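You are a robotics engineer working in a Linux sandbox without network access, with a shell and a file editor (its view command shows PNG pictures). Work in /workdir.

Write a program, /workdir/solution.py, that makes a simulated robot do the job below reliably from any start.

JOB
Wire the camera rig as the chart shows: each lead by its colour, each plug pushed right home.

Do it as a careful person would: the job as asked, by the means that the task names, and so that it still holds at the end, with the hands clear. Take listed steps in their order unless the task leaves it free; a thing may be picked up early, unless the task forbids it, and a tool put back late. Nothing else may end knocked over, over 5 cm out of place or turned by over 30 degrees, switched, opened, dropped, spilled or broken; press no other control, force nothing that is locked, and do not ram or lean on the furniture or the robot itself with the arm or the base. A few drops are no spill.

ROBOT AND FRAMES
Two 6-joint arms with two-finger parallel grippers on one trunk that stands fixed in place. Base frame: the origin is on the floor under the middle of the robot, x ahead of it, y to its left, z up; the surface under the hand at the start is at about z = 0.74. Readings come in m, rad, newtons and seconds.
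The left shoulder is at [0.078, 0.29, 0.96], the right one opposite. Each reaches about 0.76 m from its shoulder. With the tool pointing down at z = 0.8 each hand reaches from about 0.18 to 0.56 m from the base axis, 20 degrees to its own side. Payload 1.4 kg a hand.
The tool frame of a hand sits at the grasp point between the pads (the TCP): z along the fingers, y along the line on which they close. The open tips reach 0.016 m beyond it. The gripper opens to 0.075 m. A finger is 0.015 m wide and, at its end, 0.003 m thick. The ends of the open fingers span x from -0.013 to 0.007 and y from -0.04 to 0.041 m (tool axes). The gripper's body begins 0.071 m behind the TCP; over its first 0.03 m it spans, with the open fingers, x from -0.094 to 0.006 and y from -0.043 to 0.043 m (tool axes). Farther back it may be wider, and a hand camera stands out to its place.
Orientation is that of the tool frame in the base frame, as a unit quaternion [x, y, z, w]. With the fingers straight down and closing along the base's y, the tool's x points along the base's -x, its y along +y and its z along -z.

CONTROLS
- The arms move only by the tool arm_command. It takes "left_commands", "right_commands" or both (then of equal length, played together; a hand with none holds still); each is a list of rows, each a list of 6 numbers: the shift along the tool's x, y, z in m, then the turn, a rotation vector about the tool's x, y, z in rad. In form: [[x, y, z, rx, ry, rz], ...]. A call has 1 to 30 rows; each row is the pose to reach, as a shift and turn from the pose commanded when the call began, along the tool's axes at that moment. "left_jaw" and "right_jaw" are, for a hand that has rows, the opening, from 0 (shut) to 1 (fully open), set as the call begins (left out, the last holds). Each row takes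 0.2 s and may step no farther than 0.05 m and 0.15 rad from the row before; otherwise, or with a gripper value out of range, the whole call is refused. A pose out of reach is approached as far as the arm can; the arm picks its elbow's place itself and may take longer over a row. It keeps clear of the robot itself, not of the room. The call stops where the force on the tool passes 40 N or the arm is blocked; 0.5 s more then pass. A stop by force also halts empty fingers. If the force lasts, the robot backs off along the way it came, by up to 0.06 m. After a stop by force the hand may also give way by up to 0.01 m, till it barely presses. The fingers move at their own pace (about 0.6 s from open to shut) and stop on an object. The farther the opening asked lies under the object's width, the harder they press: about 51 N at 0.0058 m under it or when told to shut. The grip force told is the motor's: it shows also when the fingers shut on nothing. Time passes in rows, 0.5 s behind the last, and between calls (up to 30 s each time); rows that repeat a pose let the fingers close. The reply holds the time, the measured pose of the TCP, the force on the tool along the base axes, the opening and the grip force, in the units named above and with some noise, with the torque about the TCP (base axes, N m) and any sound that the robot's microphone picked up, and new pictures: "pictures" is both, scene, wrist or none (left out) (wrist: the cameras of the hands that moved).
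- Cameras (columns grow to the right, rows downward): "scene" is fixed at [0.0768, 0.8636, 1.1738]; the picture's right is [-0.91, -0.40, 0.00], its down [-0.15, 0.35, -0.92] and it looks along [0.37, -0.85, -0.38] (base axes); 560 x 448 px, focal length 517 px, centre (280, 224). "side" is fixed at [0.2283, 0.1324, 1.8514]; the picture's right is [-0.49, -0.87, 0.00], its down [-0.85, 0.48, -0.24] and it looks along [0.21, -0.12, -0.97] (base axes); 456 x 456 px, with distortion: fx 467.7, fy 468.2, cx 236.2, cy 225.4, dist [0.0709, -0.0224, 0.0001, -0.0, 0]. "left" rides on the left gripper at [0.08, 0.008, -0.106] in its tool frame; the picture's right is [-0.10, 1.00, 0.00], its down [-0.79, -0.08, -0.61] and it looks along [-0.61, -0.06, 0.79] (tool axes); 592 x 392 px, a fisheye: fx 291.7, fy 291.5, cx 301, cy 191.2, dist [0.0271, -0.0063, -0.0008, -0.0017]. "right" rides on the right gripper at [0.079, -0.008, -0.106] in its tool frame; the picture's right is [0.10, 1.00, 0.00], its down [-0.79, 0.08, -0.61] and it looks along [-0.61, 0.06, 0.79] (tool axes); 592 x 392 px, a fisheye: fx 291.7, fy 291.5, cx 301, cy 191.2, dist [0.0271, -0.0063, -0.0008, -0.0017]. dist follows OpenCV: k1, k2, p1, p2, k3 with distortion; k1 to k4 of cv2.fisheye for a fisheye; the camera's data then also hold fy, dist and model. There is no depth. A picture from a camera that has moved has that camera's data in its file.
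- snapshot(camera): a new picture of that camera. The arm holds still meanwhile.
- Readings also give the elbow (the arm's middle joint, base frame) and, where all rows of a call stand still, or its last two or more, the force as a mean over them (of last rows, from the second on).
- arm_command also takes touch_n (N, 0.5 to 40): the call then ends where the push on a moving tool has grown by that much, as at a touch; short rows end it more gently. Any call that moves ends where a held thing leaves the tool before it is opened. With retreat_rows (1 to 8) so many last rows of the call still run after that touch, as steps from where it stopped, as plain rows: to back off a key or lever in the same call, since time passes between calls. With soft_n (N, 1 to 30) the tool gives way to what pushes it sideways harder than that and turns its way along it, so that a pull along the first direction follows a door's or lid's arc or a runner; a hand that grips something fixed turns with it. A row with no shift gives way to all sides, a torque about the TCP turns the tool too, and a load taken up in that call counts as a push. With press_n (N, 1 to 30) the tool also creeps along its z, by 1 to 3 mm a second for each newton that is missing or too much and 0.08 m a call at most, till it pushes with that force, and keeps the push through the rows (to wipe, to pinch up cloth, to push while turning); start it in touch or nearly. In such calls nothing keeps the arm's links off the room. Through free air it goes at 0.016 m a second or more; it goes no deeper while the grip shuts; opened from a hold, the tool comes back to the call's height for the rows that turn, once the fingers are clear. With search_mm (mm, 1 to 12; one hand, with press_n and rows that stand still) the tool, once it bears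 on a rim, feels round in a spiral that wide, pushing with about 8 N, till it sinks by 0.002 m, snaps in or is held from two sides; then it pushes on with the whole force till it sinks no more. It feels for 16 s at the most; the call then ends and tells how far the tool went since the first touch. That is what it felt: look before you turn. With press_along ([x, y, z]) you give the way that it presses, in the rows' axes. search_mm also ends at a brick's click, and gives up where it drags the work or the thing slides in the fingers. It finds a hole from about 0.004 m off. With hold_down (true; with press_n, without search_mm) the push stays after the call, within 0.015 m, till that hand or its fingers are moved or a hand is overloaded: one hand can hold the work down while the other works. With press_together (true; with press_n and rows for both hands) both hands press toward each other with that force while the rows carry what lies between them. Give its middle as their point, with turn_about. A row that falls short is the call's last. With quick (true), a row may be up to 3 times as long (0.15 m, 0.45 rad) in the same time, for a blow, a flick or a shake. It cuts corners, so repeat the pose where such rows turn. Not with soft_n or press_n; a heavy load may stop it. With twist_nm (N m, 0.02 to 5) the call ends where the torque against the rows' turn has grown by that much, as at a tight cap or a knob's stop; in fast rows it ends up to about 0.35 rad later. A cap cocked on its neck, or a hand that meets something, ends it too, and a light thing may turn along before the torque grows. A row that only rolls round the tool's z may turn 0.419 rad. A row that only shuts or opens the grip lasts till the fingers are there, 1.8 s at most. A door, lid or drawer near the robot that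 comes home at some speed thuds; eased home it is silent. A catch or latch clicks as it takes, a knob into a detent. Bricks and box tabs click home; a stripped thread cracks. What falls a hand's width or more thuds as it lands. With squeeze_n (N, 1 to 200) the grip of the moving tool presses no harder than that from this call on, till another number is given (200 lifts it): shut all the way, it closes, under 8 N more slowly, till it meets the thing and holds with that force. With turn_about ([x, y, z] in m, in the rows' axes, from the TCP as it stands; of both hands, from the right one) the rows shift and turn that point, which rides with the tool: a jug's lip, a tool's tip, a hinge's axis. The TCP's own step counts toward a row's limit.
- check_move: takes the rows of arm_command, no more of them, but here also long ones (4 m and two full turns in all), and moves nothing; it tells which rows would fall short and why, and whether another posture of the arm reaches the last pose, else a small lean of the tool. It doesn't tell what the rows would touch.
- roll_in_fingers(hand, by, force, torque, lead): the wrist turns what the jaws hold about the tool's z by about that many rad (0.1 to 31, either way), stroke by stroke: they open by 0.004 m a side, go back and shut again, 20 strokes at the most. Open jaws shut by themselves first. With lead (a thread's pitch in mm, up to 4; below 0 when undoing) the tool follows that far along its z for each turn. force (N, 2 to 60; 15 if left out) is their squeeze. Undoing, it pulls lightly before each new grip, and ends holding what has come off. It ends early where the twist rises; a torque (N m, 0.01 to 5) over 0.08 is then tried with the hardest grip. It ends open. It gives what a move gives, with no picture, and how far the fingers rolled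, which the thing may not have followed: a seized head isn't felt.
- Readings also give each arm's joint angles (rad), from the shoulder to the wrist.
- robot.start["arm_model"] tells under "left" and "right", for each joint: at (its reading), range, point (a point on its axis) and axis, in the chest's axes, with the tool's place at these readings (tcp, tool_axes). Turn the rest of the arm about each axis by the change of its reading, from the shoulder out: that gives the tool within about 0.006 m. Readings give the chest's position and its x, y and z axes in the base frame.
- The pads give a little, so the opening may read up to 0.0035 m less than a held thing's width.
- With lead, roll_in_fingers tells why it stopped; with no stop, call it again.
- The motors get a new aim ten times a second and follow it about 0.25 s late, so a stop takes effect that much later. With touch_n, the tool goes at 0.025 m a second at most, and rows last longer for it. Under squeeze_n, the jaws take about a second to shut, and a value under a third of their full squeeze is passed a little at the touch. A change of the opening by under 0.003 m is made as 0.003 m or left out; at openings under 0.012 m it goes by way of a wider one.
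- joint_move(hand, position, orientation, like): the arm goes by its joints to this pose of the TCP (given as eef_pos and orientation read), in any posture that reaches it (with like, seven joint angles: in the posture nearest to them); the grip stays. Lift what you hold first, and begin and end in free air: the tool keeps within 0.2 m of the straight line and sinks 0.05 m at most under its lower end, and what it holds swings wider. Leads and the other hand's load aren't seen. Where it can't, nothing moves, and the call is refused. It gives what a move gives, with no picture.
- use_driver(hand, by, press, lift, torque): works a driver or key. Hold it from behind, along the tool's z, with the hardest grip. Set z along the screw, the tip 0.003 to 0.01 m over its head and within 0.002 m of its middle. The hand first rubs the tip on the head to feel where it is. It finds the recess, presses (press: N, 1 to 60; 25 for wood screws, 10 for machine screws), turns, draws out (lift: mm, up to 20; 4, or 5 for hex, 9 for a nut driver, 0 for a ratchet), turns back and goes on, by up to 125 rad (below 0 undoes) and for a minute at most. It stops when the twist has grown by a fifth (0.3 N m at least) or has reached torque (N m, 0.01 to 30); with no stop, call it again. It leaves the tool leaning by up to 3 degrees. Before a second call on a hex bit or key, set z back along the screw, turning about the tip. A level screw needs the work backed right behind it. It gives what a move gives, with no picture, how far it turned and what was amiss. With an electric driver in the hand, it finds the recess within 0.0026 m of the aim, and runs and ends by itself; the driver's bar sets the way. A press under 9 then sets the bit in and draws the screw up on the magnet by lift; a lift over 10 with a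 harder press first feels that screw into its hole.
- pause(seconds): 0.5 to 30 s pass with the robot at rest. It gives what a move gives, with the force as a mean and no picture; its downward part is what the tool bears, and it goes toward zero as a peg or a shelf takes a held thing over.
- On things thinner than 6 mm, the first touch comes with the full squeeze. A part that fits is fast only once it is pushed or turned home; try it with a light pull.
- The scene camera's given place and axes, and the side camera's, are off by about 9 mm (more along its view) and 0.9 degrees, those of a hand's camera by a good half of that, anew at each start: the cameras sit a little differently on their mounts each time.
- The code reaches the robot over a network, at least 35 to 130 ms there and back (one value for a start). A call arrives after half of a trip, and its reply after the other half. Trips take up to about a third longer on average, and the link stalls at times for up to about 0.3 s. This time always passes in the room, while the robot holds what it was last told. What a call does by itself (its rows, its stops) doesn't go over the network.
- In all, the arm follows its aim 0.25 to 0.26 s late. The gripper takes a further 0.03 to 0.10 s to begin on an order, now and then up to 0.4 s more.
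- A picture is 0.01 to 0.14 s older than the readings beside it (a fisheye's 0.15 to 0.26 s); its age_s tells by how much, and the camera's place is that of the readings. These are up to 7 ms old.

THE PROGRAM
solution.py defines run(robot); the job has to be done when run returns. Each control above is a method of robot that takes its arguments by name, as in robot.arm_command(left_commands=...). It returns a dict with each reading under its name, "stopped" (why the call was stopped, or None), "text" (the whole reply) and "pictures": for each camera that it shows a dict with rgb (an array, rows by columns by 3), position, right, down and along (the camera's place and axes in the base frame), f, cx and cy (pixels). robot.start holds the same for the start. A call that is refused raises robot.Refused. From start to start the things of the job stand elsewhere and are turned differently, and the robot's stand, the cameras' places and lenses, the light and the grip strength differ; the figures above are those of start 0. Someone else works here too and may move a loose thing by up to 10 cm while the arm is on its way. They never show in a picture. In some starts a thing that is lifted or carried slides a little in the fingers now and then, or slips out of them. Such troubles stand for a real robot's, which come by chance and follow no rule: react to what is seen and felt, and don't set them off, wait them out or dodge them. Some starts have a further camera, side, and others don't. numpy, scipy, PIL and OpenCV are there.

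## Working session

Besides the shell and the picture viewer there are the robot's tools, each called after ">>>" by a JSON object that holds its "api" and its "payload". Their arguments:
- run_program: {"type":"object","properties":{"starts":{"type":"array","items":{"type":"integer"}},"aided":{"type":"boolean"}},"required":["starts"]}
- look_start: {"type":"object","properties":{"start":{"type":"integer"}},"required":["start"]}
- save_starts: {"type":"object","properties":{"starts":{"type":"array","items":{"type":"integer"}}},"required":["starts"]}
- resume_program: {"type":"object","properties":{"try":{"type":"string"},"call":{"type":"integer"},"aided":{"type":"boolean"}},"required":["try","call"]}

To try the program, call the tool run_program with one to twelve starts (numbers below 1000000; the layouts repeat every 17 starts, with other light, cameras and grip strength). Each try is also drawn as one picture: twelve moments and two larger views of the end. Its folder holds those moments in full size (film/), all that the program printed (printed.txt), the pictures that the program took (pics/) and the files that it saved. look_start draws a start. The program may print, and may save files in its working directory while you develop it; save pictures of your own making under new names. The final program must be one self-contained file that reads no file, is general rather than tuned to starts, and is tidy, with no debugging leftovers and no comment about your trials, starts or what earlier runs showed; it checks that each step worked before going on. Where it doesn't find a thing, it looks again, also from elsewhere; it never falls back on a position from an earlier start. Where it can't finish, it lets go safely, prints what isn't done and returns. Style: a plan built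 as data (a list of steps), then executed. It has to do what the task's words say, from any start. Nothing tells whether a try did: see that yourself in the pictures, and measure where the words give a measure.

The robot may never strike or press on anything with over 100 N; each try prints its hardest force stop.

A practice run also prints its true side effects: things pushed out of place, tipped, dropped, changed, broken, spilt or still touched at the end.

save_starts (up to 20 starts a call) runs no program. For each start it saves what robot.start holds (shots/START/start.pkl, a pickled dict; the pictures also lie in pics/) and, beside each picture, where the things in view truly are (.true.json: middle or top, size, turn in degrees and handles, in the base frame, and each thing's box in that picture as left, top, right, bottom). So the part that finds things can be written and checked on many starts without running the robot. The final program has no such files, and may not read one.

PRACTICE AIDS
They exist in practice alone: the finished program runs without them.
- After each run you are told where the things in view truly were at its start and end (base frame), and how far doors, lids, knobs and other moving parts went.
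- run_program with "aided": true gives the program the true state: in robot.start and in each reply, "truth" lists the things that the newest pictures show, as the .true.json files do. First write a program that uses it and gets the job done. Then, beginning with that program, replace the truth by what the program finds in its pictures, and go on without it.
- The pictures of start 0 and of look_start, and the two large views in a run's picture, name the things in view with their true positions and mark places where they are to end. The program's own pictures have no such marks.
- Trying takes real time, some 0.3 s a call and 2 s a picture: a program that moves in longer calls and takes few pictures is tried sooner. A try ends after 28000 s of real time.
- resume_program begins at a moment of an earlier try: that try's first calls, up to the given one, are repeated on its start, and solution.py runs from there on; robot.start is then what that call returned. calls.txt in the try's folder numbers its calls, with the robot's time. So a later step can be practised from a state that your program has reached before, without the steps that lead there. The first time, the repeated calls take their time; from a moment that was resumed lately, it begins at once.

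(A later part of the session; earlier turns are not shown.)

```bash
cd /workdir; cat dev.py build.py rp.py
```

```text
"""Development helpers: recorder, replay, debug views."""
import pickle, glob, os, sys, time, json
import numpy as np, cv2
from scipy.spatial.transform import Rotation
np.set_printoptions(suppress=True,linewidth=250,precision=1,floatmode='fixed')
def pp(P): return np.r_[P.p*1000,np.degrees(Rotation.from_matrix(P.R).as_rotvec())]
def dd(d): return np.r_[d[:3]*1000,np.degrees(d[3:])]
def notes(r): return [l for l in r['text'].split('\n') if not l.startswith(('left_','right_','chest','t:','left joints','right joints'))]
def pack(r):
    r=dict(r); r['pictures']={k:{**p,'rgb':cv2.imencode('.png',p['rgb'],[cv2.IMWRITE_PNG_COMPRESSION,1])[1]} for k,p in r.get('pictures',{}).items()}
    return r
def unpack(r):
    r=dict(r); r['pictures']={k:{**p,'rgb':cv2.imdecode(p['rgb'],1)} for k,p in r['pictures'].items()}
    return r
def rundir(n):
    a,_,b=str(n).partition('.')
    return glob.glob(f'/workdir/runs/{int(a):03d}_'+(f'start{b}' if b else '*'))[0]
def load(n):
    f=open(rundir(n)+'/log.pkl','rb'); first=pickle.load(f)
    if isinstance(first,tuple): return first
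    log=[]
    try:
        while True: log.append(pickle.load(f))
    except (EOFError,pickle.UnpicklingError): return first,log
class Rec:
    """Records calls; replays the first n calls of an earlier run before it goes live."""
    def __init__(s,robot,run=None,n=0):
        s.r=robot; s.log=[]; s.old=[]; s.t=0
        s.Refused=robot.Refused if robot else RuntimeError
        if run is None: s.start=robot.start
        else:
            st,log=load(run); s.start=unpack(st); s.old=log[:n]
        s.f=open('log.pkl','wb') if robot else None
        s.put(pack(s.start))
    def put(s,x):
        if s.f: pickle.dump(x,s.f); s.f.flush()
    def __getattr__(s,n):
        def g(**k):
            i=len(s.log)
            if i<len(s.old):
                m,k0,r=s.old[i]; assert m==n,(i,m,n); s.put(s.old[i]); s.old[i]=None; r=unpack(r)
            else:
                if s.r is None: raise EOFError
                r=getattr(s.r,n)(**k); s.put((n,k,pack(r)))
            s.log.append(n)
            s.t=r.get('t',s.t); s.last=r
            if r.get('stopped') or r.get('heard') or 'short' in r['text']: print(f'   [{len(s.log)}] !!',n,[l for l in notes(r) if 'so far' not in l])
            return r
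        return g
    def save(s): pass
class D:
    robot=None; views=[]; store=False
    @classmethod
    def say(c,*a): print(f'[{len(c.robot.log)}]',*a)
    @classmethod
    def keep(c,tag,view,plugs,*a):
        c.say(tag,*a)
        if c.store and c.store(len(c.robot.log),tag): c.views.append((len(c.robot.log),tag,view,list(plugs)))
    @classmethod
    def truth(c,hand,colour):
        return [(t['centre'],t.get('yaw'),t.get('tilt')) for t in hand.reply.get('truth',[]) if t['name']==colour+' plug' and t['centre'][2]>.76]
def show(view,plugs=(),scale=2,crop=None,front=None,mask=False,rot=True):
    im=np.clip(view.rgb*1.25,0,255).astype(np.uint8)
    if mask: im[view.open==0]//=2
    im=cv2.resize(im,None,fx=scale,fy=scale,interpolation=cv2.INTER_CUBIC)
    def dots(uv,c,r=0):
        for u in (uv+.5)*scale-.5:
            if np.isfinite(u).all() and abs(u).max()<1e4: cv2.circle(im,(round(u[0]),round(u[1])),r,c,-1)
    for shape,pose in plugs:
        if (view.camera.inv()@pose.p)[2]>.02: dots(view.project(shape.outline(view,pose)[1]),(0,255,255))
    if front is not None: dots(view.project(front.points),(255,0,0),1)
    if crop is not None:
        x0,y0,x1,y1=[int(c*scale) for c in crop]; im=im[max(y0,0):y1,max(x0,0):x1]
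    return np.ascontiguousarray(np.rot90(im,2)) if rot else im
def harness(run,robot,old=None,n=0):
    D.robot=Rec(robot,old,n)
    try: run(D.robot)
    finally:
        if robot is not None: D.robot.save()
"""python build.py [dev [RUN N] | final] -> solution.py"""
import sys
def source(dev):
    job=open('/workdir/job.py').read().split('\n')[1:]
    lines=open('/workdir/lib.py').read().rstrip('\n').split('\n')+['']+job
    if dev: return '\n'.join(lines)
    return '\n'.join(l for l in lines if not l.endswith('#dev'))
if __name__=='__main__':
    if sys.argv[1]=='final': out=source(False)
    else:
        old=f",'{sys.argv[2]}',{int(sys.argv[3])}" if len(sys.argv)>2 else ''
        out=source(True)+f"\nimport sys; sys.path.insert(0,'/workdir')\nfrom dev import D,pp,dd,harness\n_run=run\ndef run(robot): harness(_run,robot{old})\n"
    open('/workdir/solution.py','w').write(out)
"""python rp.py RUN "[calls]" [crop] [scale] [cols]: replays a run with its own code and draws views"""
import sys, io, contextlib
from dev import *
from mont import mont
def replay(run,want,upto=10**6,quiet=True,src=None):
    g={'__name__':'x'}; exec(compile(src or open(rundir(run)+'/solution.py').read(),'sol','exec'),g)
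    D.store=want; D.views=[]
    try:
        with contextlib.redirect_stdout(io.StringIO() if quiet else sys.stdout): harness(g['_run'],None,run,upto)
    except EOFError as e:
        tb=e.__traceback__
        while tb:
            if 'job' in tb.tb_frame.f_locals: g['JOB']=tb.tb_frame.f_locals['job']
            tb=tb.tb_next
    return g
if __name__=='__main__':
    idx=eval(sys.argv[2]); crop=eval(sys.argv[3]) if len(sys.argv)>3 else None
    sc=float(sys.argv[4]) if len(sys.argv)>4 else (2.5 if crop else 1)
    g=replay(sys.argv[1],lambda i,t:i in idx,max(idx)); F=g['Front']()
    V=list({i:(i,t,v,p) for i,t,v,p in D.views}.values())
    mont([show(v,p,sc,crop,front=F) for i,t,v,p in V],int(sys.argv[5]) if len(sys.argv)>5 else 3,'v/a.png',[f'{i} {t}' for i,t,v,p in V])
```

```bash
cd /workdir; sed -n 300,400p job.py
```

```text
        shots = [(self.robot.start["pictures"][side], self.robot.start[side + "_gripper_width"])]
        for jaw in (0.075, 0.03):
            self.go(tool_pose((0.38, 0.2 * hand.sign, 0.86), 0, 20 * DEG), jaw=jaw, hold=4, look=True)
            shots.append((hand.reply["pictures"][side], hand.width))
        nominal = hand.mount  #dev
        hand.mount, _ = fit_mount(shots, hand.mount)
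        view = hand.view(shots[-1][0])
        others = [(0.40, 0.12, 0.85, 28), (0.37, 0.28, 0.85, 22), (0.44, 0.2, 0.88, 20), (0.35, 0.1, 0.84, 25)]
        while not hand.find_rig(view):
            if not others:
                raise Setback("the rig is not in view")
            x, y, z, tilt = others.pop(0)
            view = self.go(tool_pose((x, y * hand.sign, z), 0, tilt * DEG), jaw=0.0, look=True)
        D.keep('rig', view, [], side, 'mount', dd(hand.mount.minus(nominal)), _, view.patches, pp(hand.base.inv()))  #dev
        for y in (0.33, 0.08):
            view = self.look(tool_pose((-0.11, y * hand.sign, 0.04), 0, 25 * DEG))
            D.keep('cal', view, [], view.patches, view.jump)  #dev

    def survey(self, side):
        for y in (0.06, 0.18, 0.30, 0.42):
            self.look_out(y * self.hands[side].sign, LOOKOUTS[0], side)

    def look_out(self, y, lookout, side=None):
        x, z, tilt, jaw = lookout
        goal, side = tool_pose((x, y, z), 0, tilt * DEG), side or self.sides_near(y)[0]
        if self.hands[side].reaches(goal):
            self.use(side)
            self.note(self.look(*self.route(goal), jaw=jaw))

    # ---- steps: wiring

    def wire(self):
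        """Chooses the next piece of work, till all plugs are in or nothing is left to try."""
        popped = any([hand.heard("pop") for hand in self.hands.values()])
        open_sockets = [socket for socket in self.wiring if socket not in self.seated and self.tries[socket] < 8]
        lost = [colour for colour in WIRING if len(self.lying(colour)) < self.missing(colour) and self.searches[colour] < 4]
        choices = [(self.cost(plug, socket), socket, plug)
                   for socket in open_sockets for plug in self.lying(self.wiring[socket])]
        if self.checks < 8 and (popped or not (choices or lost or self.checked)):
            return [("check_all",), ("wire",)]
        if lost and (not choices or not self.searches[lost[0]]):
            return [("search", lost[0]), ("wire",)]
        if choices:
            _, socket, plug = min(choices, key=lambda choice: choice[:2])
            return [("approach", plug, socket), ("wire",)]

    def search(self, colour):
        """Looks from one place after another till the plugs of a colour are accounted for."""
        self.searches[colour] += 1
        D.say('===== search', colour)  #dev
        middle = np.mean([socket_pose(socket).p[1] for socket in WIRING[colour]]) + 0.03 * (self.searches[colour] - 1)
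        for lookout in LOOKOUTS:
            for y in sorted(middle + np.arange(-2, 3) * 0.09, key=lambda y: y * self.hand.sign if self.hand else y)[::-1]:
                self.look_out(y, lookout)
                if len(self.lying(colour)) == self.missing(colour):
                    return
        return [("check_all",)]

    def inspect(self, plug, side):
        """Looks at a plug from close by; gives it as it is found there."""
        hand = self.use(side)
        for _ in range(3):
            x, y = np.clip(plug.middle[0] - 0.015, -0.2, -0.065), plug.middle[1]
            goals = [tool_pose((x, y, CLEAR_Z), share * np.clip(plug.pose.yaw, -0.9, 0.9), tilt * DEG)
                     for tilt in (12, 0, -12) for share in (1, 0.5, 0)]
            goal = next((goal for goal in goals if hand.reaches(goal)), tool_pose((-0.1, y, 0.07)))
            view = self.look(*self.route(goal), jaw=0.06)
            shifts = {other: np.linalg.norm(other.middle - plug.middle)
                      for other in self.note(view) if other.colour == plug.colour}
            nearest = min(shifts, key=shifts.get, default=None)
            unseen = plug in self.loose
            if unseen:
                self.loose.remove(plug)
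            if nearest and shifts[nearest] < 0.025:
                return nearest
            plug = Plug(plug.colour, plug.shape, plug.pose, 0.0, Ground(view))
            if unseen and len(plug.trail) > 3:
                self.loose.append(plug)
                self.awkward.add(plug.colour)
                return plug
            if not nearest:
                break
            plug = nearest
        raise Setback("the plug is not where it was")

    def approach(self, plug, socket):
        """Plans the work on one plug: into its socket if it lies handy, else first to a better place."""
        y = socket_pose(socket).p[1]
        self.tries[socket] += 1
        self.checked = False
        D.say('=====', plug.colour, socket, pp(plug.pose), 'try', self.tries[socket])  #dev
        for other in self.loose:
            if other is not plug and other.pose.p[0] > -0.045 and abs(other.middle[1] - y) < 0.025 and self.tries[socket] < 3:
                return self.tow(self.inspect(other, self.sides_near(y)[0]), WIRING[other.colour][0])
        plug = self.inspect(plug, self.fitter(plug, socket) or self.sides_near(plug.middle[1])[0])
        side = self.fitter(plug, socket)
        untidy = (plug.grip.clutter > 0.3 or plug.covered > 0.1) and self.tries[socket] % 3 != 0
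        if not side or untidy or plug.colour in self.awkward:
            return self.tow(plug, socket)
        return [("pick", plug, plug.grip, side, socket), ("carry", socket), ("insert", socket), ("release",),
                ("confirm", socket)]
```

```bash
cd /workdir; sed -n 1,430p lib.py
```

```text
"""Wires the camera rig: seven leads, fourteen plugs.

Everything is worked out in the rig's frame: the origin lies in the middle of the
devices' fronts at socket height, x points into the fronts, y to the left, z up.
"""
import itertools
import re

import cv2
import numpy as np
from scipy.ndimage import gaussian_filter1d
from scipy.spatial.transform import Rotation

MM = 0.001
DEG = np.pi / 180

# ------------------------------------------------------------------ geometry


def rotation(vector):
    return cv2.Rodrigues(np.asarray(vector, float))[0]


def skew(v):
    return np.array([[0, -v[2], v[1]], [v[2], 0, -v[0]], [-v[1], v[0], 0]])


class Pose:
    """A rigid frame: origin p and axes R (as columns)."""

    def __init__(self, p=(0, 0, 0), R=np.eye(3)):
        self.p, self.R = np.array(p, float), R

    def __matmul__(self, other):
        if isinstance(other, Pose):
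            return Pose(self.p + self.R @ other.p, self.R @ other.R)
        return np.asarray(other) @ self.R.T + self.p

    def inv(self):
        return Pose(-self.R.T @ self.p, self.R.T)

    def nudged(self, step):
        """Shifted by step[:3] and turned about its own origin by step[3:]."""
        return Pose(self.p + step[:3], rotation(step[3:]) @ self.R)

    def shifted(self, x=0.0, y=0.0, z=0.0):
        return Pose(self.p + (x, y, z), self.R)

    def minus(self, other):
        return np.r_[self.p - other.p, Rotation.from_matrix(self.R @ other.R.T).as_rotvec()]

    @property
    def yaw(self):
        return np.arctan2(-self.R[0, 1], self.R[1, 1])


def flat_pose(p, yaw=0.0):
    return Pose(p, rotation((0, 0, yaw)))


def tool_pose(p, yaw=0.0, tilt=0.0):
    """Fingers down and leaning forward by tilt, closing across the heading yaw."""
    return Pose(p, rotation((0, 0, yaw)) @ rotation((0, -tilt, 0)) @ np.diag([-1.0, 1.0, -1.0]))


class Lens:
    """The fisheye of a hand camera; points are in the camera's own axes."""

    def __init__(self, picture):
        self.f = np.array([picture["f"], picture.get("fy", picture["f"])])
        self.centre = np.array([picture["cx"], picture["cy"]])
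        self.k = np.asarray(picture["dist"], float)

    def pixels(self, q):
        r = np.hypot(q[..., 0], q[..., 1]) + 1e-12
        t = np.arctan2(r, q[..., 2])
        s, k = t * t, self.k
        bent = t * (1 + s * (k[0] + s * (k[1] + s * (k[2] + s * k[3]))))
        return q[..., :2] * (bent / r)[..., None] * self.f + self.centre

    def slopes(self, q):
        """How the pixels change with the points: n x 2 x 3."""
        here = self.pixels(q)
        return np.stack([(self.pixels(q + d) - here) / 1e-6 for d in np.eye(3) * 1e-6], -1)

    def motion_slopes(self, camera, points, pivot):
        """How the pixels of points change as they shift and turn about pivot: n x 2 x 6."""
        shift = self.slopes(camera.inv() @ points) @ camera.R.T
        return np.concatenate([shift, np.cross((points - pivot)[:, None], shift)], -1)


def sample(image, uv, mode=cv2.INTER_CUBIC):
    uv = np.asarray(uv, np.float32)
    if uv.ndim == 2:
        return cv2.remap(image, uv[:, None], None, mode)[:, 0]
    return cv2.remap(image, uv, None, mode)


def find_edges(image, uv, normals, reach):
    """Offset along each normal of the steepest fall of the image, and its strength.

    In an image of several channels any change counts as a fall.
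    """
    t = np.arange(-reach - 2, reach + 2.01, 0.25)
    line = uv[:, None] + t[None, :, None] * normals[:, None]
    side = 0.7 * normals[:, None, ::-1] * [1, -1]
    profile = sum(sample(image, line + k * side) for k in (-1, 0, 1)) / 3
    fall = -4 * gaussian_filter1d(profile, 2.0, axis=1, order=1)
    if fall.ndim == 3:
        fall = np.linalg.norm(fall, axis=2)
    i, rows = fall[:, 8:-8].argmax(1) + 8, np.arange(len(uv))
    a, b, c = fall[rows, i - 1], fall[rows, i], fall[rows, i + 1]
    offset = t[i] + 0.25 * np.clip(0.5 * (a - c) / np.minimum(a + c - 2 * b, -1e-6), -1, 1)
    return offset, np.where((i > 8) & (i < len(t) - 9), b, 0)


# ------------------------------------------------------------------- the rig

TABLE_Z = -41.8 * MM

# name: kind, y in mm, width of its lettering in mm
SOCKETS = {
    "NETWORK/LAN": ("lan", 386.5, 18.0),
    "RECORDER/LAN": ("lan", 296.5, 18.0),
    "RECORDER/CAM A": ("usb", 246.5, 28.45),
    "RECORDER/CAM B": ("usb", 196.5, 28.45),
    "CAMERA A/DATA": ("usb", 122.5, 23.5),
    "CAMERA A/SYNC": ("jack", 80.5, 24.2),
    "CAMERA B/DATA": ("usb", 17.5, 23.5),
    "CAMERA B/SYNC": ("jack", -24.5, 24.2),
    "TRIGGER/SYNC A": ("jack", -96.5, 32.8),
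    "TRIGGER/SYNC B": ("jack", -141.5, 32.8),
    "TRIGGER/POWER": ("dc", -186.5, 32.7),
    "SUPPLY/TRIGGER": ("dc", -262.5, 34.7),
    "SUPPLY/LAMP": ("dc", -310.5, 25.4),
    "LAMP/POWER": ("dc", -386.5, 32.7),
}
# name: y, z, width and height of its title in mm, light (1) or dark (-1) lettering
DEVICES = {
    "NETWORK": (386.5, 23.7, 53.2, 7.8, -1),
    "RECORDER": (246.5, 27.8, 81.5, 10.5, -1),
    "CAMERA A": (101.5, 27.9, 69.2, 9.7, 1),
    "CAMERA B": (-3.5, 27.9, 68.6, 9.7, 1),
    "TRIGGER": (-141.2, 27.8, 65.2, 10.5, -1),
    "SUPPLY": (-286.5, 27.8, 55.5, 10.5, -1),
    "LAMP": (-386.5, 27.9, 40.8, 10.7, -1),
}
HOLES = {"lan": (13.3, 9.5), "usb": (13.5, 6.0), "jack": (4.8,), "dc": (6.8,)}

# letter: advance, left and right bearing, in thousandths of the type size
GLYPHS = {
    "A": (722, 25, 25), "B": (722, 67, 44), "C": (722, 41, 24), "D": (722, 67, 42),
    "E": (667, 67, 38), "G": (778, 41, 57), "I": (278, 67, 67), "K": (722, 67, 10),
    "L": (611, 67, 30), "M": (833, 67, 67), "N": (722, 67, 67), "O": (778, 41, 41),
    "P": (667, 67, 33), "R": (722, 67, 20), "S": (667, 29, 36), "T": (611, 11, 11),
    "U": (722, 60, 62), "W": (944, 0, 0), "Y": (667, 17, 17), " ": (278, 0, 0),
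}
KERNING = {" A": -37, "AT": -74, "TA": -74, "LY": -92}


def lettering(text):
    """The text in bold sans capitals, cropped to its ink."""
    strip, x = np.zeros((69, 100 * len(text)), np.float32), 0
    for i, letter in enumerate(text):
        advance, left, right = GLYPHS[letter]
        if letter != " ":
            ink = np.zeros((160, 200), np.uint8)
            cv2.putText(ink, letter, (30, 120), cv2.FONT_HERSHEY_SIMPLEX, 3.0, 255, 14, cv2.LINE_AA)
            u, v, w, h = cv2.boundingRect(ink)
            a, b = round((x + left) / 10), round((x + advance - right) / 10)
            glyph = cv2.resize(ink[v:v + h, u:u + w], (b - a, 69), interpolation=cv2.INTER_AREA)
            strip[:, a:b] = np.maximum(strip[:, a:b], glyph / 255)
        x += advance + KERNING.get(text[i:i + 2], 0)
    inked = np.flatnonzero(strip.any(0))
    return strip[:, inked[0]:inked[-1] + 1]


def summit(scores):
    """Column, row and height of the best score, or None if it lies on the border."""
    _, top, _, (x, y) = cv2.minMaxLoc(scores)
    if not (0 < x < scores.shape[1] - 1 and 0 < y < scores.shape[0] - 1):
        return None
    n = scores[y - 1:y + 2, x - 1:x + 2].astype(float)
    mixed = (n[2, 2] + n[0, 0] - n[0, 2] - n[2, 0]) / 4
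    curve = np.array([[n[1, 2] + n[1, 0] - 2 * top, mixed], [mixed, n[2, 1] + n[0, 1] - 2 * top]])
    if np.linalg.det(curve) <= 0:
        return None
    slope = np.array([n[1, 2] - n[1, 0], n[2, 1] - n[0, 1]]) / 2
    dx, dy = np.clip(-np.linalg.solve(curve, slope), -1, 1)
    return x + dx, y + dy, top


class Front:
    """A drawing of the rig's front, cut into patches that can be found in pictures."""

    CELL, LEFT, TOP = 0.5, 450.0, 54.0
    SHAPE = (200, 1800)

    def __init__(self):
        self.patches = []
        fine = np.zeros((4 * self.SHAPE[0], 4 * self.SHAPE[1]), np.float32)
        for name, (y, z, width, height, shade) in DEVICES.items():
            self._write(fine, name, y, z, width, height, shade, -0.5)
        for name, (kind, y, width) in SOCKETS.items():
            device, label = name.split("/")
            height = 5.5 if label == "TRIGGER" else 6.7
            self._write(fine, label, y + 0.1, 13.0, width, height, DEVICES[device][4], 0.0)
            self._punch(fine, y, HOLES[kind])
        self.drawing = cv2.resize(fine, self.SHAPE[::-1], interpolation=cv2.INTER_AREA)
        self.points = np.array([patch[:3] for patch in self.patches]) * MM

    def _fine_place(self, y, z):
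        return (self.LEFT - y) * 4 / self.CELL + 1.5, (self.TOP - z) * 4 / self.CELL + 1.5

    def _write(self, fine, text, y, z, width, height, shade, x):
        ink = lettering(text)
        (u, v), (rows, columns) = self._fine_place(y, z), ink.shape
        su, sv = width * 4 / self.CELL / columns, height * 4 / self.CELL / rows
        warp = np.array([[su, 0, u - su * (columns - 1) / 2], [0, sv, v - sv * (rows - 1) / 2]])
        fine += shade * cv2.warpAffine(ink, warp, fine.shape[::-1])
        n = max(1, round(width / 13))
        for j in range(n):
            self.patches.append((x, y + width * (0.5 - (j + 0.5) / n), z, width / n / 2 + 1.5, height / 2 + 2))

    def _punch(self, fine, y, size):
        u, v = self._fine_place(y, 0.0)
        u0, v0 = int(u) - 80, int(v) - 60
        du, dv = np.meshgrid(np.arange(160) + u0 - u, np.arange(120) + v0 - v)
        half = np.array(size) * 2 / self.CELL + 0.5
        if len(size) == 1:
            hole = np.clip(half[0] - np.hypot(du, dv), 0, 1)
        else:
            hole = np.clip(half[0] - abs(du), 0, 1) * np.clip(half[1] - abs(dv), 0, 1)
        fine[v0:v0 + 120, u0:u0 + 160] -= hole
        self.patches.append((0.0, y, 0.0, size[0] / 2 + 3.5, size[-1] / 2 + 3.5))

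    def match(self, view, camera, reach):
        """Rig points, the pixels where they are seen and weights, searched within reach mm."""
        rows, columns = self.SHAPE
        y, z = np.meshgrid(self.LEFT - (4 * np.arange(columns // 4) + 1.5) * self.CELL,
                           self.TOP - (4 * np.arange(rows // 4) + 1.5) * self.CELL)
        uv = view.project(np.stack([0 * y, y, z], -1) * MM, camera).astype(np.float32)
        uv = cv2.resize(uv, (columns, rows))
        flat, free = sample(view.gray, uv), sample(view.open, uv, cv2.INTER_NEAREST)
        found, r = [], int(reach / self.CELL)
        for i, (_, y, z, half_w, half_h) in enumerate(self.patches):
            u, v = round((self.LEFT - y) / self.CELL), round((self.TOP - z) / self.CELL)
            a, b = int(half_w / self.CELL), int(half_h / self.CELL)
            su, sv = np.linalg.norm(uv[v, u + 1] - uv[v, u]), np.linalg.norm(uv[v + 1, u] - uv[v, u])
            if min(su, sv) < 0.55 * self.CELL or free[v - b:v + b + 1, u - a:u + a + 1].mean() < 0.97:
                continue
            pattern = self.drawing[v - b - 8:v + b + 9, u - a - 8:u + a + 9]
            pattern = cv2.GaussianBlur(pattern, (0, 0), 0.8 / su, sigmaY=0.8 / sv)[8:-8, 8:-8]
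            window = flat[v - b - r:v + b + r + 1, u - a - r:u + a + r + 1]
            peak = summit(cv2.matchTemplate(window, pattern, cv2.TM_CCOEFF_NORMED))
            if peak and peak[2] > 0.6:
                found.append((i, y - (peak[0] - r) * self.CELL, z - (peak[1] - r) * self.CELL, peak[2]))
        found = np.array(found).reshape(-1, 4)
        seen = view.project(np.c_[0 * found[:, 0], found[:, 1:3]] * MM, camera)
        return self.points[found[:, 0].astype(int)], seen, ((found[:, 3] - 0.5) / 0.4) ** 2

    def track(self, view, expected, spread, reaches=(8, 3, 2), start=None):
        """The camera's pose, its covariance and the number of patches that agree."""
        camera, prior, noise = start or expected, np.linalg.inv(spread), 0.3
        covariance, agreeing = spread, 0
        for reach in reaches:
            points, seen, weights = self.match(view, camera, reach)
            if len(points) < 4:
                return expected, spread, 0
            for turn in range(12):
                miss = view.project(points, camera) - seen
                slopes = -view.lens.motion_slopes(camera, points, camera.p)
                tolerance = 2 * max(noise, reach * 0.6 ** turn)
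                w = weights / (1 + (miss ** 2).sum(1) / tolerance ** 2) ** 2 / noise ** 2
                covariance = np.linalg.inv(np.einsum("n,nik,nil->kl", w, slopes, slopes) + prior)
                pull = np.einsum("n,nik,ni->k", w, slopes, miss) + prior @ camera.minus(expected)
                camera = camera.nudged(-covariance @ pull)
            agreeing = int((np.linalg.norm(view.project(points, camera) - seen, axis=1) < 0.6).sum())
        return camera, covariance, agreeing

    def guesses(self, view, camera):
        """Likely poses of the rig in the frame of camera, found by the devices' titles."""
        step, found = 3 * self.CELL, []
        drawing = cv2.GaussianBlur(self.drawing, (0, 0), 2.4)[::3, ::3]
        ys, zs = np.arange(0.7, -0.7, -step * MM), np.arange(0.88, 0.69, -step * MM)
        for x, yaw in itertools.product(np.arange(0.44, 0.70, 0.015), (0.0, -0.15, 0.15)):
            wall = flat_pose((x, camera.p[1], 0), yaw)
            grid = np.stack(np.broadcast_arrays(0.0, ys[None], zs[:, None]), -1)
            flat = sample(view.gray, view.project(wall @ grid, camera))
            for y, _, width, _, _ in DEVICES.values():
                u, a = round((self.LEFT - y) / step), int((width / 2 + 5) / step)
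                scores = cv2.matchTemplate(flat, drawing[12:42, u - a:u + a + 1], cv2.TM_CCOEFF_NORMED)
                _, score, _, (column, row) = cv2.minMaxLoc(scores)
                origin = (0, ys[column + a] - y * MM, zs[row] - (self.TOP - 12 * step) * MM)
                found.append((score, wall @ Pose(origin)))
        return [pose for _, pose in sorted(found, key=lambda item: -item[0])[:8]]


# --------------------------------------------------------------- the fingers

# Outline of a finger as the hand camera sees it: x, distance from the pad, z (tool axes).
FINGER = MM * np.array([[6.5, 21.5, -46.3], [6.3, 7.5, -12.3], [6.2, 2.6, 15.7], [5.5, 0.1, 15.0],
                        [-4.4, 0.0, 14.5], [-17.6, 0.1, 0.7], [-40.3, 1.6, -24.8]])
FINGER_ROOT = MM * np.array([[-90, 0, -70], [6, 10, -68]])
PALM = MM * np.array(list(itertools.product((-94, -45, 6), (-46, 0, 46), (-69, -110))), float)


def finger_points(points, width, side):
    return (points + [0, width / 2, 0]) * [1, side, 1]


def gripper_points(width):
    """A cloud of points that fills the fingers and the gripper's body."""
    finger = np.vstack([FINGER, FINGER_ROOT, FINGER[-3:] + [0, 0.003, 0]])
    return np.array([a + (b - a) * share
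                     for corners in (finger_points(finger, width, 1), finger_points(finger, width, -1), PALM)
                     for a, b in itertools.combinations(corners, 2) for share in np.linspace(0, 1, 7)])


def finger_outline(width):
    """Points on both fingers' outlines and the outlines' directions there."""
    points, directions = [], []
    for side in (1, -1):
        corners = finger_points(FINGER, width, side)
        for a, b, n in zip(corners[:-1], corners[1:], (8, 8, 1, 3, 4, 8)):
            points += [a + (b - a) * (i + 1) / (n + 1) for i in range(n)]
            directions += [side * (b - a) / np.linalg.norm(b - a)] * n
    return np.array(points), np.array(directions)


def fit_mount(shots, nominal):
    """The camera's true pose in the tool frame, from the fingers in (picture, opening) pairs."""
    mount, prior = nominal, np.diag(1 / np.repeat([5 * MM, 0.008], 3) ** 2)
    for reach in (18, 14, 10, 6, 4, 3, 2, 2):
        normal, pull = prior.copy(), prior @ mount.minus(nominal)
        for picture, width in shots:
            lens, (points, directions) = Lens(picture), finger_outline(width)
            uv = lens.pixels(mount.inv() @ points)
            along = lens.pixels(mount.inv() @ (points + 1e-4 * directions)) - uv
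            inward = along[:, ::-1] * [1, -1] / np.linalg.norm(along, axis=1)[:, None]
            offset, strength = find_edges(picture["rgb"][..., 2].astype(np.float32), uv, inward, reach)
            slopes = -np.einsum("ni,nik->nk", inward, lens.motion_slopes(mount, points, mount.p))
            w = (strength > 3) / (1 + (offset / (0.02 * reach ** 2 + 0.1 * reach)) ** 2) / 0.2 ** 2
            normal += slopes.T @ (w[:, None] * slopes)
            pull -= slopes.T @ (w * offset)
        mount = mount.nudged(-np.linalg.solve(normal, pull))
    return mount, float(((strength > 3) & (abs(offset) < 0.6)).mean())


# ------------------------------------------------------------------ pictures

TABLE_RGB = np.array([63.0, 90.0, 110.0])
# colour of a lead: its RGB where the table reads TABLE_RGB, and a mix of RGB that brings it out
PAINTS = {
    "white": ((164, 162, 147), (1.0, 0.0, 0.0)),
    "red": ((138, 46, 37), (1.0, -1.0, 0.0)),
    "green": ((48, 102, 57), (-0.5, 1.0, -0.6)),
    "yellow": ((148, 122, 29), (0.5, 0.5, -0.8)),
    "purple": ((70, 47, 88), (0.6, -1.0, 0.45)),
    "black": ((40, 42, 41), (0.0, -0.3, -0.5)),
    "orange": ((170, 93, 38), (0.9, 0.0, -0.6)),
}
COLOURS = list(PAINTS)
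BARE = len(COLOURS)


def table_colour(rgb):
    """The median colour of the bluish table top in a picture, or None."""
    soft = cv2.GaussianBlur(rgb.astype(np.float32) + 1, (0, 0), 1.5)[::3, ::3]
    red, blue = np.log(soft[..., 0] / soft[..., 1]), np.log(soft[..., 2] / soft[..., 1])
    table = (abs(red + 0.36) < 0.17) & (abs(blue - 0.21) < 0.14) & (soft[..., 1] > 35)
    return np.median(soft[table], 0) if table.sum() > 1500 else None


class View:
    """A hand camera's picture, balanced on the table's colour, with the gripper masked out."""

    def __init__(self, picture, mount, width, table):
        self.lens, self.camera, self.sighted = Lens(picture), None, False
        self.rgb = picture["rgb"].astype(np.float32) * np.float32(TABLE_RGB / table)
        self.gray = cv2.cvtColor(self.rgb, cv2.COLOR_RGB2GRAY)
        rows, columns = self.gray.shape
        self.free = np.zeros((rows, columns), np.uint8)
        cv2.circle(self.free, tuple(int(c) for c in self.lens.centre), 320, 1, -1)
        self.free[[0, -1]] = self.free[:, [0, -1]] = 0
        palm = cv2.convexHull(self.project(PALM, mount).astype(np.float32))[:, 0]
        finger = np.vstack([FINGER, FINGER_ROOT])
        for corners in [palm] + [self.project(finger_points(finger, width, side), mount) for side in (1, -1)]:
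            cv2.fillPoly(self.free, [corners.round().astype(np.int32)], 0)
        self.free = cv2.erode(self.free, np.ones((5, 5), np.uint8))
        self.open, self._paint = self.free.copy(), None

    def cover(self, shape, pose):
        """Marks what a plug at pose hides."""
        for part in shape.parts:
            seen = self.camera.inv() @ (pose @ part)
            if seen[:, 2].min() > 0.02:
                hull = cv2.convexHull(self.lens.pixels(seen).round().astype(np.int32))
                cv2.fillConvexPoly(self.open, hull, 0)
                cv2.polylines(self.open, [hull], True, 0, 7)

    def project(self, points, camera=None):
        return self.lens.pixels((camera or self.camera).inv() @ points)

    def paints_at(self, points):
        """The index of the colour seen at each point, or -1 where the gripper hides it."""
        uv = self.project(points)
        return np.where(sample(self.free, uv, cv2.INTER_NEAREST), sample(self.paint, uv, cv2.INTER_NEAREST), np.int8(-1))

    @property
    def paint(self):
        """For each pixel the index of the lead colour that it shows; BARE for the table."""
        if self._paint is None:
            soft = cv2.GaussianBlur(self.rgb, (0, 0), 0.7) + 1
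            samples = np.array([PAINTS[c][0] for c in COLOURS] + [TABLE_RGB], np.float32)
            samples /= np.linalg.norm(samples, axis=1)[:, None]
            paint = (soft @ samples.T).argmax(2).astype(np.uint8)
            white, black = COLOURS.index("white"), COLOURS.index("black")
            neutral = (paint == white) | (paint == black)
            paint[neutral] = np.where(soft[..., 1][neutral] > 75, white, black)
            block = np.ones((3, 3), np.uint8)
            core = cv2.morphologyEx(np.uint8(paint == black), cv2.MORPH_OPEN, block[:2, :2])
            paint[(cv2.dilate(core, block) > 0) & (paint == BARE) & (soft[..., 1] < 75)] = black
            self._paint = paint
        return self._paint


# ----------------------------------------------------------------- the plugs

# body length, width, height, rounding; boot length and end diameters; nose length, width, height (mm)
```

```bash
cd /workdir; sed -n 430,836p lib.py
```

```text
# body length, width, height, rounding; boot length and end diameters; nose length, width, height (mm)
SHAPES = {
    "lan": (32, 17, 14, 2, 13, 8.5, 4.8, 11, 11.8, 8),
    "usb": (32, 17, 12, 2, 12, 8.3, 4.9, 8, 12, 4.5),
    "jack": (32, 13, 13, 0.8, 13, 8.6, 4.8, 12.5, 3.5, 3.5),
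    "dc": (32, 13, 13, 0.8, 13, 8.6, 4.8, 8.5, 5.5, 5.5),
}


def ring(x, diameter, n=28):
    a = np.arange(n) * 2 * np.pi / n
    return np.c_[np.full(n, x), diameter / 2 * np.cos(a), diameter / 2 * np.sin(a)]


class Shape:
    """A kind of plug as three convex parts; its origin is the shoulder, x runs along the nose."""

    def __init__(self, kind, size=None):
        length, width, height, r, boot, d0, d1, nose, nose_w, nose_h = np.array(size or SHAPES[kind]) * MM
        self.kind, self.round = kind, kind in ("jack", "dc")
        self.length, self.width, self.height, self.nose, self.boot = length, width, height, nose, boot
        signs = np.array(list(itertools.product((-1, 1), repeat=3)))
        if self.round:
            profile = ((0, 2), (0.3, 0.6), (1, 0))
            body = np.vstack([ring(x, width - cut * r) for inset, cut in profile
                              for x in (-inset * r, inset * r - length)])
            tip = np.vstack([ring(0, nose_w, 16), ring(nose, nose_w, 16)])
        else:
            bulges = np.array(list(itertools.product((0.0, 1.0), repeat=3))[1:])
            corner = np.array([length, width, height]) / 2 - r + r * bulges / np.linalg.norm(bulges, axis=1)[:, None]
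            body = (signs[:, None] * corner).reshape(-1, 3) - [length / 2, 0, 0]
            tip = signs * np.array([nose, nose_w, nose_h]) / 2 + [nose / 2, 0, 0]
        self.parts = [body, np.vstack([ring(-length, d0), ring(-length - boot, d1)]), tip]

    def lying(self, x, y, yaw):
        return flat_pose((x, y, TABLE_Z + self.height / 2), yaw)

    def outline(self, view, pose, step=1.5):
        """Part numbers, points and outward normals along the silhouette."""
        hulls = []
        for part in self.parts:
            uv = view.project(pose @ part)
            order = cv2.convexHull(uv.astype(np.float32), returnPoints=False)[:, 0]
            corners = uv[order]
            sides = np.roll(corners, -1, 0) - corners
            lengths = np.linalg.norm(sides, axis=1) + 1e-9
            normals = sides[:, ::-1] * [1, -1] / lengths[:, None]
            normals *= np.sign(((corners - corners.mean(0)) * normals).sum())
            hulls.append((part[order], corners, sides, lengths, normals))
        found = []
        for k, (points, corners, sides, lengths, normals) in enumerate(hulls):
            run = np.r_[0, np.cumsum(lengths)]
            at = np.arange(step / 2, run[-1], step)
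            i = np.searchsorted(run, at) - 1
            share = ((at - run[i]) / lengths[i])[:, None]
            uv, ahead = corners[i] + share * sides[i], np.roll(points, -1, 0)
            keep = np.ones(len(at), bool) if k != 1 else points[i, 0] != ahead[i, 0]
            for m, other in enumerate(hulls):
                if m != k and (k, m) != (0, 2):
                    keep &= ((uv[:, None] - other[1]) * other[4]).sum(2).max(1) > 1.0
            local = points[i] + share * (ahead[i] - points[i])
            found.append(np.c_[np.full(len(at), k), local, normals[i]][keep])
        found = np.vstack(found)
        return found[:, 0].astype(int), pose @ found[:, 1:4], found[:, 4:]

    def fit(self, view, colour, expected, spread, reaches=(6, 4, 3, 2, 1.5, 1.5), start=None, nose=True):
        """The plug's pose, its covariance and the share of its outline that agrees."""
        pose, prior = start or expected, np.linalg.inv(spread)
        covariance, agreeing = spread, 0.0
        contrast = view.rgb @ np.float32(PAINTS[colour][1])
        for reach in reaches:
            part, points, normals = self.outline(view, pose)
            uv = view.project(points)
            use = (sample(view.free, uv, cv2.INTER_NEAREST) > 0) if len(uv) else np.zeros(0, bool)
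            use &= (part < 2) | (nose and reach <= 2)
            if use.sum() < 15:
                return expected, spread, 0.0
            part, points, normals, uv = part[use], points[use], normals[use], uv[use]
            offset, strength = find_edges(contrast, uv, normals, reach)
            if (part == 2).any():
                offset[part == 2], strength[part == 2] = find_edges(view.rgb, uv[part == 2], normals[part == 2], reach)
            slopes = np.einsum("ni,nik->nk", normals, view.lens.motion_slopes(view.camera, points, pose.p))
            step, trust = np.zeros(6), np.clip((strength - 2) / 6, 0, 1)
            for tolerance in (reach, reach / 2, max(0.4, reach / 4)):
                w = trust / (1 + ((offset - slopes @ step) / tolerance) ** 2) ** 2 / 0.6 ** 2
                covariance = np.linalg.inv(slopes.T @ (w[:, None] * slopes) + prior)
                step = covariance @ (slopes.T @ (w * offset) - prior @ pose.minus(expected))
            pose = pose.nudged(step)
            agreeing = float(((abs(offset - slopes @ step) < 0.8) & (strength > 2.5))[part < 2].mean())
        return pose, covariance, agreeing


class Ground:
    """A view laid flat, a millimetre to the cell, at the height of the lying plugs' axes."""

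    LEVEL = TABLE_Z + 6.5 * MM

    def __init__(self, view):
        self.view, eye = view, view.camera.p
        self.xs, self.ys = np.arange(-450, 39) * MM, eye[1] + np.arange(-339, 339) * MM
        grid = np.stack(np.broadcast_arrays(self.xs[None], self.ys[:, None], self.LEVEL), -1)
        uv = cv2.resize(view.project(grid[1::3, 1::3]).astype(np.float32), None, fx=3, fy=3)
        self.paint = sample(view.paint, uv, cv2.INTER_NEAREST)
        self.seen = sample(view.open, uv, cv2.INTER_NEAREST) > 0
        self.seen &= np.linalg.norm(grid - eye, axis=2) < 2.1 * (eye[2] - self.LEVEL)
        self.before_rig = grid[..., 0] < -0.011

    def cells(self, points):
        return (np.asarray(points)[..., :2] - (self.xs[0], self.ys[0])) / MM

    def shows(self, shape, pose):
        """Whether the whole of a plug that lies at pose is in view."""
        xs = np.linspace(-shape.length - shape.boot - 0.004, 0.002, 8)
        points = pose @ np.array([(x, y, 0) for x in xs for y in (-0.009, 0.009)])
        return sample(self.seen.view(np.uint8), self.cells(points), cv2.INTER_NEAREST).mean() > 0.9

    def plugs(self, colour, shape):
        """Where plugs of a colour seem to lie: (score, pose) pairs."""
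        free = self.seen & self.before_rig
        own, table = free & (self.paint == COLOURS.index(colour)), free & (self.paint == BARE)
        inside = (own - 1.0 * table - 0.15 * (free & ~own & ~table)).astype(np.float32)
        outside = own.astype(np.float32)
        mass = cv2.GaussianBlur(outside, (0, 0), 5.0) - cv2.blur(outside, (45, 45))
        found = []
        for _ in range(6):
            _, peak, _, (i, j) = cv2.minMaxLoc(mass)
            if peak < 0.3:
                break
            windows = [cv2.getRectSubPix(layer, (121, 121), (i, j)) for layer in (inside, outside)]
            spot = np.array([self.xs[i], self.ys[j], self.LEVEL])
            matches = sorted((self._match(shape, spot, yaw, windows) for yaw in np.arange(-180, 180, 10) * DEG),
                             key=lambda item: -item[0])
            opposite = next(item for item in matches if item[1].R[:, 0] @ matches[0][1].R[:, 0] < -0.5)
            score, pose = max(matches[0], opposite,
                              key=lambda item: item[0] + 0.07 * len(self.trail(colour, shape, item[1], 4)))
            cv2.circle(mass, (i, j), 12, 0, -1)
            if score > 0.45:
                found.append((score, pose))
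                ends = self.cells(pose @ np.array([[0, 0, 0], [-shape.length, 0, 0]])).round().astype(int)
                cv2.line(mass, tuple(ends[0]), tuple(ends[1]), 0, 24)
        return found

    def trail(self, colour, shape, pose, most=14):
        """Poses along a plug's cord, from its boot on, each heading toward the plug."""
        point, heading, found = pose @ np.array([-shape.length - shape.boot, 0, 0]), pose.yaw, []
        point[2], turns = TABLE_Z + 3 * MM, np.arange(-30, 31, 3) * DEG
        for _ in range(most):
            ways = np.c_[np.cos(heading + turns), np.sin(heading + turns), 0 * turns]
            paints = self.view.paints_at(point - ways[:, None] * np.arange(3, 25, 1.0)[:, None] * MM)
            shares = np.where(paints == COLOURS.index(colour), 1, 0.35 * (paints != BARE)).mean(1)
            best = (gaussian_filter1d(shares, 2.0, mode="constant") - 0.1 * turns ** 2).argmax()
            if shares[best] < 0.5:
                break
            point, heading = point - 6 * MM * ways[best], heading + turns[best]
            found.append(flat_pose(point, heading))
        return found

    def _match(self, shape, spot, yaw, windows):
        """The best place near spot for a plug that points along yaw, and its score."""
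        middle, eye = shape.lying(0, 0, yaw) @ Pose((shape.length / 2, 0, 0)), self.view.camera.p
        masks = np.zeros((2, 101, 101), np.uint8)
        for mask, part in zip(masks, shape.parts):
            rays = middle.shifted(*spot[:2]) @ part - eye
            corners = ((eye + rays * ((self.LEVEL - eye[2]) / rays[:, 2:]) - spot)[:, :2] / MM + 50) * 16
            cv2.fillConvexPoly(mask, cv2.convexHull(corners.astype(np.int32)), 1, shift=4)
        plug = masks[0] | masks[1]
        rim = np.float32(cv2.dilate(plug, np.ones((9, 9), np.uint8)) - plug)
        core = np.float32(cv2.erode(masks[0], np.ones((2, 2), np.uint8)) + 2 * (masks[1] > masks[0]))
        scores = cv2.matchTemplate(windows[0], core, cv2.TM_CCORR) - cv2.matchTemplate(windows[1], rim, cv2.TM_CCORR)
        _, score, _, (u, v) = cv2.minMaxLoc(scores / core.sum())
        return score, middle.shifted(spot[0] + (u - 10) * MM, spot[1] + (v - 10) * MM)


# ------------------------------------------------------------------ the arms

JOINTS = [0, 1, 3, 4, 5, 6]


class Chain:
    """An arm's kinematics in the base frame."""

    def __init__(self, start, side):
        model = start["arm_model"][side]
        chest = Pose(start["chest position"], np.array(start["chest axes"], float).T)
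        self.rest = np.array(model["at"])[JOINTS]
        self.limits = np.array(model["range"])[JOINTS]
        self.points = chest @ np.array(model["point"])[JOINTS]
        axes = np.array(model["axis"])[JOINTS] @ chest.R.T
        self.axes = axes / np.linalg.norm(axes, axis=1)[:, None]
        tool = chest @ Pose(model["tcp"], np.array(model["tool_axes"]).T)
        self.tool = Pose(tool.p, Rotation.from_matrix(tool.R).as_matrix())

    def forward(self, q):
        """The tool's pose and its Jacobian."""
        link, points, axes = Pose(), [], []
        for axis, point, angle in zip(self.axes, self.points, q - self.rest):
            points.append(link @ point)
            axes.append(link.R @ axis)
            turn = rotation(axis * angle)
            link = link @ Pose(point - turn @ point, turn)
        tool = link @ self.tool
        return tool, np.vstack([np.cross(axes, tool.p - np.array(points)).T, np.transpose(axes)])

    def inverse(self, pose, q):
        """Joint angles near q that come as close to pose as the arm can."""
        for _ in range(30):
            tool, slopes = self.forward(q)
            miss = pose.minus(tool)
            if abs(miss).max() < 1e-6:
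                break
            step = np.linalg.solve(slopes.T @ slopes + 1e-5 * np.eye(6), slopes.T @ miss)
            q = np.clip(q + step * min(1, 0.3 / abs(step).max()), *self.limits.T)
        return q


class Hand:
    """One arm with its camera.

    The joints' readings are off by a steady bias and by play that changes as they move;
    a Kalman filter estimates both, and the base's pose in the rig's frame, from pictures.
    """

    PLAY = np.array([2.0, 2.0, 2.0, 3.0, 2.5, 2.5]) * 1e-3
    BACKLASH = np.array([2.8, 1.1, 0.5, 0.5, 0.5, 0.5]) * 1e-3
    DRAG = np.array([3.0, 13.0, 6.5, 5.0, 4.8, 4.0]) * 1e-3
    STIFFNESS = np.array([80.0, 80.0, 80.0, 10.0, 10.0, 10.0])

    def __init__(self, robot, side, front):
        self.robot, self.side, self.front = robot, side, front
        self.sign = 1 if side == "left" else -1
        self.chain = Chain(robot.start, side)
        self.q = self.motors = self.chain.rest
        self.state = np.zeros(12)
        self.spread = np.diag(np.r_[np.full(6, 0.035), self.PLAY, 0.03, 0.03, 0.02, 0.003, 0.003, 0.06] ** 2)
        self.base = Pose()
        self.sag, self.drag = np.zeros(6), self.DRAG + self.BACKLASH
        self.lag_spread = np.array([np.diag([0.004, 0.5 * drag]) ** 2 for drag in self.drag])
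        self.load, self.sounds = None, []
        self.read(robot.start)
        self.aim, self.commanded = self.q, self.chain.forward(self.q)[0]
        picture = robot.start["pictures"][side]
        axes = Rotation.from_matrix(np.array([picture[k] for k in ("right", "down", "along")]).T)
        self.mount = self.commanded.inv() @ Pose(picture["position"], axes.as_matrix())
        self.table = TABLE_RGB

    def read(self, reply):
        self.reply = reply
        reading = Pose(reply[self.side + "_eef_pos"], Rotation.from_quat(reply[self.side + "_orientation"]).as_matrix())
        counts = np.array(reply[self.side + "_joint angles"])[JOINTS]
        tool, slopes = self.chain.forward(counts)
        weights = np.repeat([0.12 * MM, 0.0008], 3) ** -2
        normal = slopes.T @ (weights[:, None] * slopes) + np.eye(6) / 0.0006 ** 2
        self.motors = counts + np.linalg.solve(normal, slopes.T @ (weights * reading.minus(tool)))
        q = np.clip(self.q, self.motors - self.BACKLASH, self.motors + self.BACKLASH)
        kept = np.r_[np.ones(6), np.exp(-abs(q - self.q) / 0.02 - 0.05), np.ones(6)]
        self.state = self.state * kept[:12]
        self.spread = self.spread * np.outer(kept, kept)
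        self.spread[6:12, 6:12] += np.diag(self.PLAY ** 2 * (1 - kept[6:12] ** 2))
        self.spread[:6, :6] += np.eye(6) * 1e-5 * np.linalg.norm(q - self.q)
        self.q = q
        self.width = reply[self.side + "_gripper_width"]
        self.force = self.base.R @ reply.get(self.side + "_mean force", reply[self.side + "_contact_force"])

    @property
    def bias(self):
        return self.state[:6] + self.state[6:]

    @property
    def tool(self):
        """Where the fingers truly are, in the rig's frame."""
        return self.base @ self.chain.forward(self.q + self.bias)[0]

    def joints_for(self, pose, near=None):
        """Joint readings at which the fingers are at pose."""
        return self.chain.inverse(self.base.inv() @ pose, (self.q if near is None else near) + self.bias) - self.bias

    def _camera_model(self):
        """The camera's expected pose, and how it changes with the filter's state."""
        tool, slopes = self.chain.forward(self.q + self.bias)
        camera = tool @ self.mount
        slopes[:3] -= skew(camera.p - tool.p) @ slopes[3:]
        slopes = np.vstack([self.base.R @ slopes[:3], self.base.R @ slopes[3:]])
        camera = self.base @ camera
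        by_base = np.eye(6)
        by_base[:3, 3:] = -skew(camera.p - self.base.p)
        return camera, np.hstack([slopes, slopes, by_base])

    def view(self, picture):
        table = table_colour(picture["rgb"])
        self.table = self.table if table is None else table
        view = View(picture, self.mount, self.width, self.table)
        view.camera = self.tool @ self.mount
        return view

    def sight(self, view, least=6):
        """Corrects the filter by the rig's lettering in view; tells whether enough of it was found."""
        expected, slopes = self._camera_model()
        spread = slopes @ self.spread @ slopes.T
        camera, covariance, view.patches = self.front.track(view, expected, spread)
        view.sighted = view.patches >= least
        if view.sighted:
            gain = self.spread @ slopes.T @ np.linalg.inv(spread)
            for _ in range(3):
                step = gain @ camera.minus(self._camera_model()[0])
                self.state, self.base = self.state + step[:12], self.base.nudged(step[12:])
            self.spread = self.spread - gain @ (spread - covariance) @ gain.T
        view.camera = self.tool @ self.mount
        return view.sighted

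    def find_rig(self, view):
        """Looks for the rig anywhere in view; tells whether it was found."""
        loose, best = np.diag(np.repeat([0.03, 0.05], 3) ** 2), (0, None)
        for rig in self.front.guesses(view, view.camera):
            camera, _, patches = self.front.track(view, rig.inv() @ view.camera, loose, (8, 8, 4, 2))
            best = max(best, (patches, camera), key=lambda item: item[0])
        if best[0] < 16:
            return False
        self.base = Pose(best[1].p - view.camera.p)
        _, slopes = self._camera_model()
        gain = self.spread @ slopes.T @ np.linalg.inv(slopes @ self.spread @ slopes.T)
        for _ in range(5):
            step = gain @ best[1].minus(self._camera_model()[0])
            self.state, self.base = self.state + step[:12], self.base.nudged(step[12:])
        if not self.sight(view):
            self.state, self.base = np.zeros(12), Pose()
        return view.sighted

    def reaches(self, pose, margin=0.01):
        """Whether the arm reaches pose with some room to spare, clear of the trunk and the other arm."""
        wrist = self.base.inv() @ pose @ np.array([0.05, 0, -0.16])
        if wrist[0] < 0.215 or self.sign * wrist[1] < -0.13:
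            return False
        outward = pose.p - self.base @ self.chain.points[1]
        far = pose.shifted(*(margin * outward / np.linalg.norm(outward)))
        q = self.joints_for(far, self.chain.rest)
        miss = far.minus(self.base @ self.chain.forward(q + self.bias)[0])
        return abs(miss).max() < 1e-4 and abs(q[:, None] - self.chain.limits).min() > 0.06

    def send(self, aims, jaw=None, look=False, **options):
        """Plays joint aims as rows; gives the view at their end if look is set."""
        poses, last = [], self.commanded
        longest = np.array([0.048, 0.145]) * (3 if options.get("quick") else 1)
        for aim in aims:
            span = self.chain.forward(aim)[0].minus(last)
            n = max(1, int(np.ceil((np.linalg.norm(span.reshape(2, 3), axis=1) / longest).max())))
            poses += [last.nudged(span * (i + 1) / n) for i in range(n)]
            last = poses[-1]
        if jaw is not None:
            options[self.side + "_jaw"] = float(np.clip(jaw / 0.075, 0, 1))
        self.stopped = None
        while poses and not self.stopped:
            part, poses = poses[:30], poses[30:]
            options[self.side + "_commands"] = [(self.commanded.inv() @ pose).minus(Pose()).tolist() for pose in part]
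            reply = self.robot.arm_command(pictures="wrist" if look and not poses else "none", **options)
            self.read(reply)
            self.sounds += re.findall(r"[a-z]+", str(reply.get("heard", "")))
            self.aim, self.commanded, self.stopped = aims[-1], part[-1], reply["stopped"]
        if self.stopped:
            self.aim, self.commanded = self.motors, self.chain.forward(self.motors)[0]
            self.lag_spread[:, 0, 0] += 0.015 ** 2
        if look:
            pictures = (self.robot.snapshot(camera=self.side) if poses else reply)["pictures"]
            return self.view(pictures[self.side])

    def heard(self, *sounds):
        """Whether one of these sounds came since they were last asked for."""
        before, self.sounds = self.sounds, [sound for sound in self.sounds if sound not in sounds]
        return before != self.sounds

    def lead_for(self, force, point):
        """How far the joints' aims must lead for the tool to press with force at point."""
        tool, slopes = self.chain.forward(self.q + self.bias)
        force, arm = self.base.R.T @ force, self.base.inv() @ point - tool.p
        return slopes.T @ np.r_[force, np.cross(arm, force)] / self.STIFFNESS

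    def move(self, *waypoints, slow=0, press=None, hold=2, **options):
        """Goes in straight lines through poses, leading each joint by its friction.

        The last legs, slow of them, go gently. press is a lead on the joints that is added at the end.
        """
        aims, q, last = [], self.q, self.tool
        way = travel = np.zeros(6)
        for i, pose in enumerate(waypoints):
            span, first = pose.minus(last), q
            stride = 0.005 if i >= len(waypoints) - slow else 0.035
            n = int(np.ceil(max(np.linalg.norm(span[:3]) / stride, np.linalg.norm(span[3:]) / 0.1, 1)))
            for k in range(1, n + 1):
                q, before = self.joints_for(last.nudged(span * k / n), q), q
                way = np.clip((q - before) / 5e-4, -1, 1)
                aims.append(q - self.sag + way * self.drag)
            last, travel = pose, q - first
        if press is not None:
            aims += [aims[-1] + press * share for share in (0.5, 1)]
        view = self.send(aims + aims[-1:] * hold, **options)
        if press is None and not self.stopped:
            self._learn(aims[-1] - self.q, way, abs(travel) > 0.008)
        return view

    def _learn(self, lag, way, moved):
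        """Adapts the sag and friction of the joints that moved to how far they lag."""
        for j in np.flatnonzero(moved & (abs(way) == 1)):
            slope, spread = np.array([-1.0, way[j]]), self.lag_spread[j] + np.diag([6e-4, 3e-4]) ** 2
            doubt = np.sqrt(slope @ spread @ slope + 0.003 ** 2)
            gain = spread @ slope / doubt ** 2
            step = gain * np.clip(lag[j] - slope @ (self.sag[j], self.drag[j]), -4 * doubt, 4 * doubt)
            self.sag[j], self.drag[j] = self.sag[j] + step[0], max(self.drag[j] + step[1], 0.001)
            self.lag_spread[j] = spread - np.outer(gain, slope @ spread)
```

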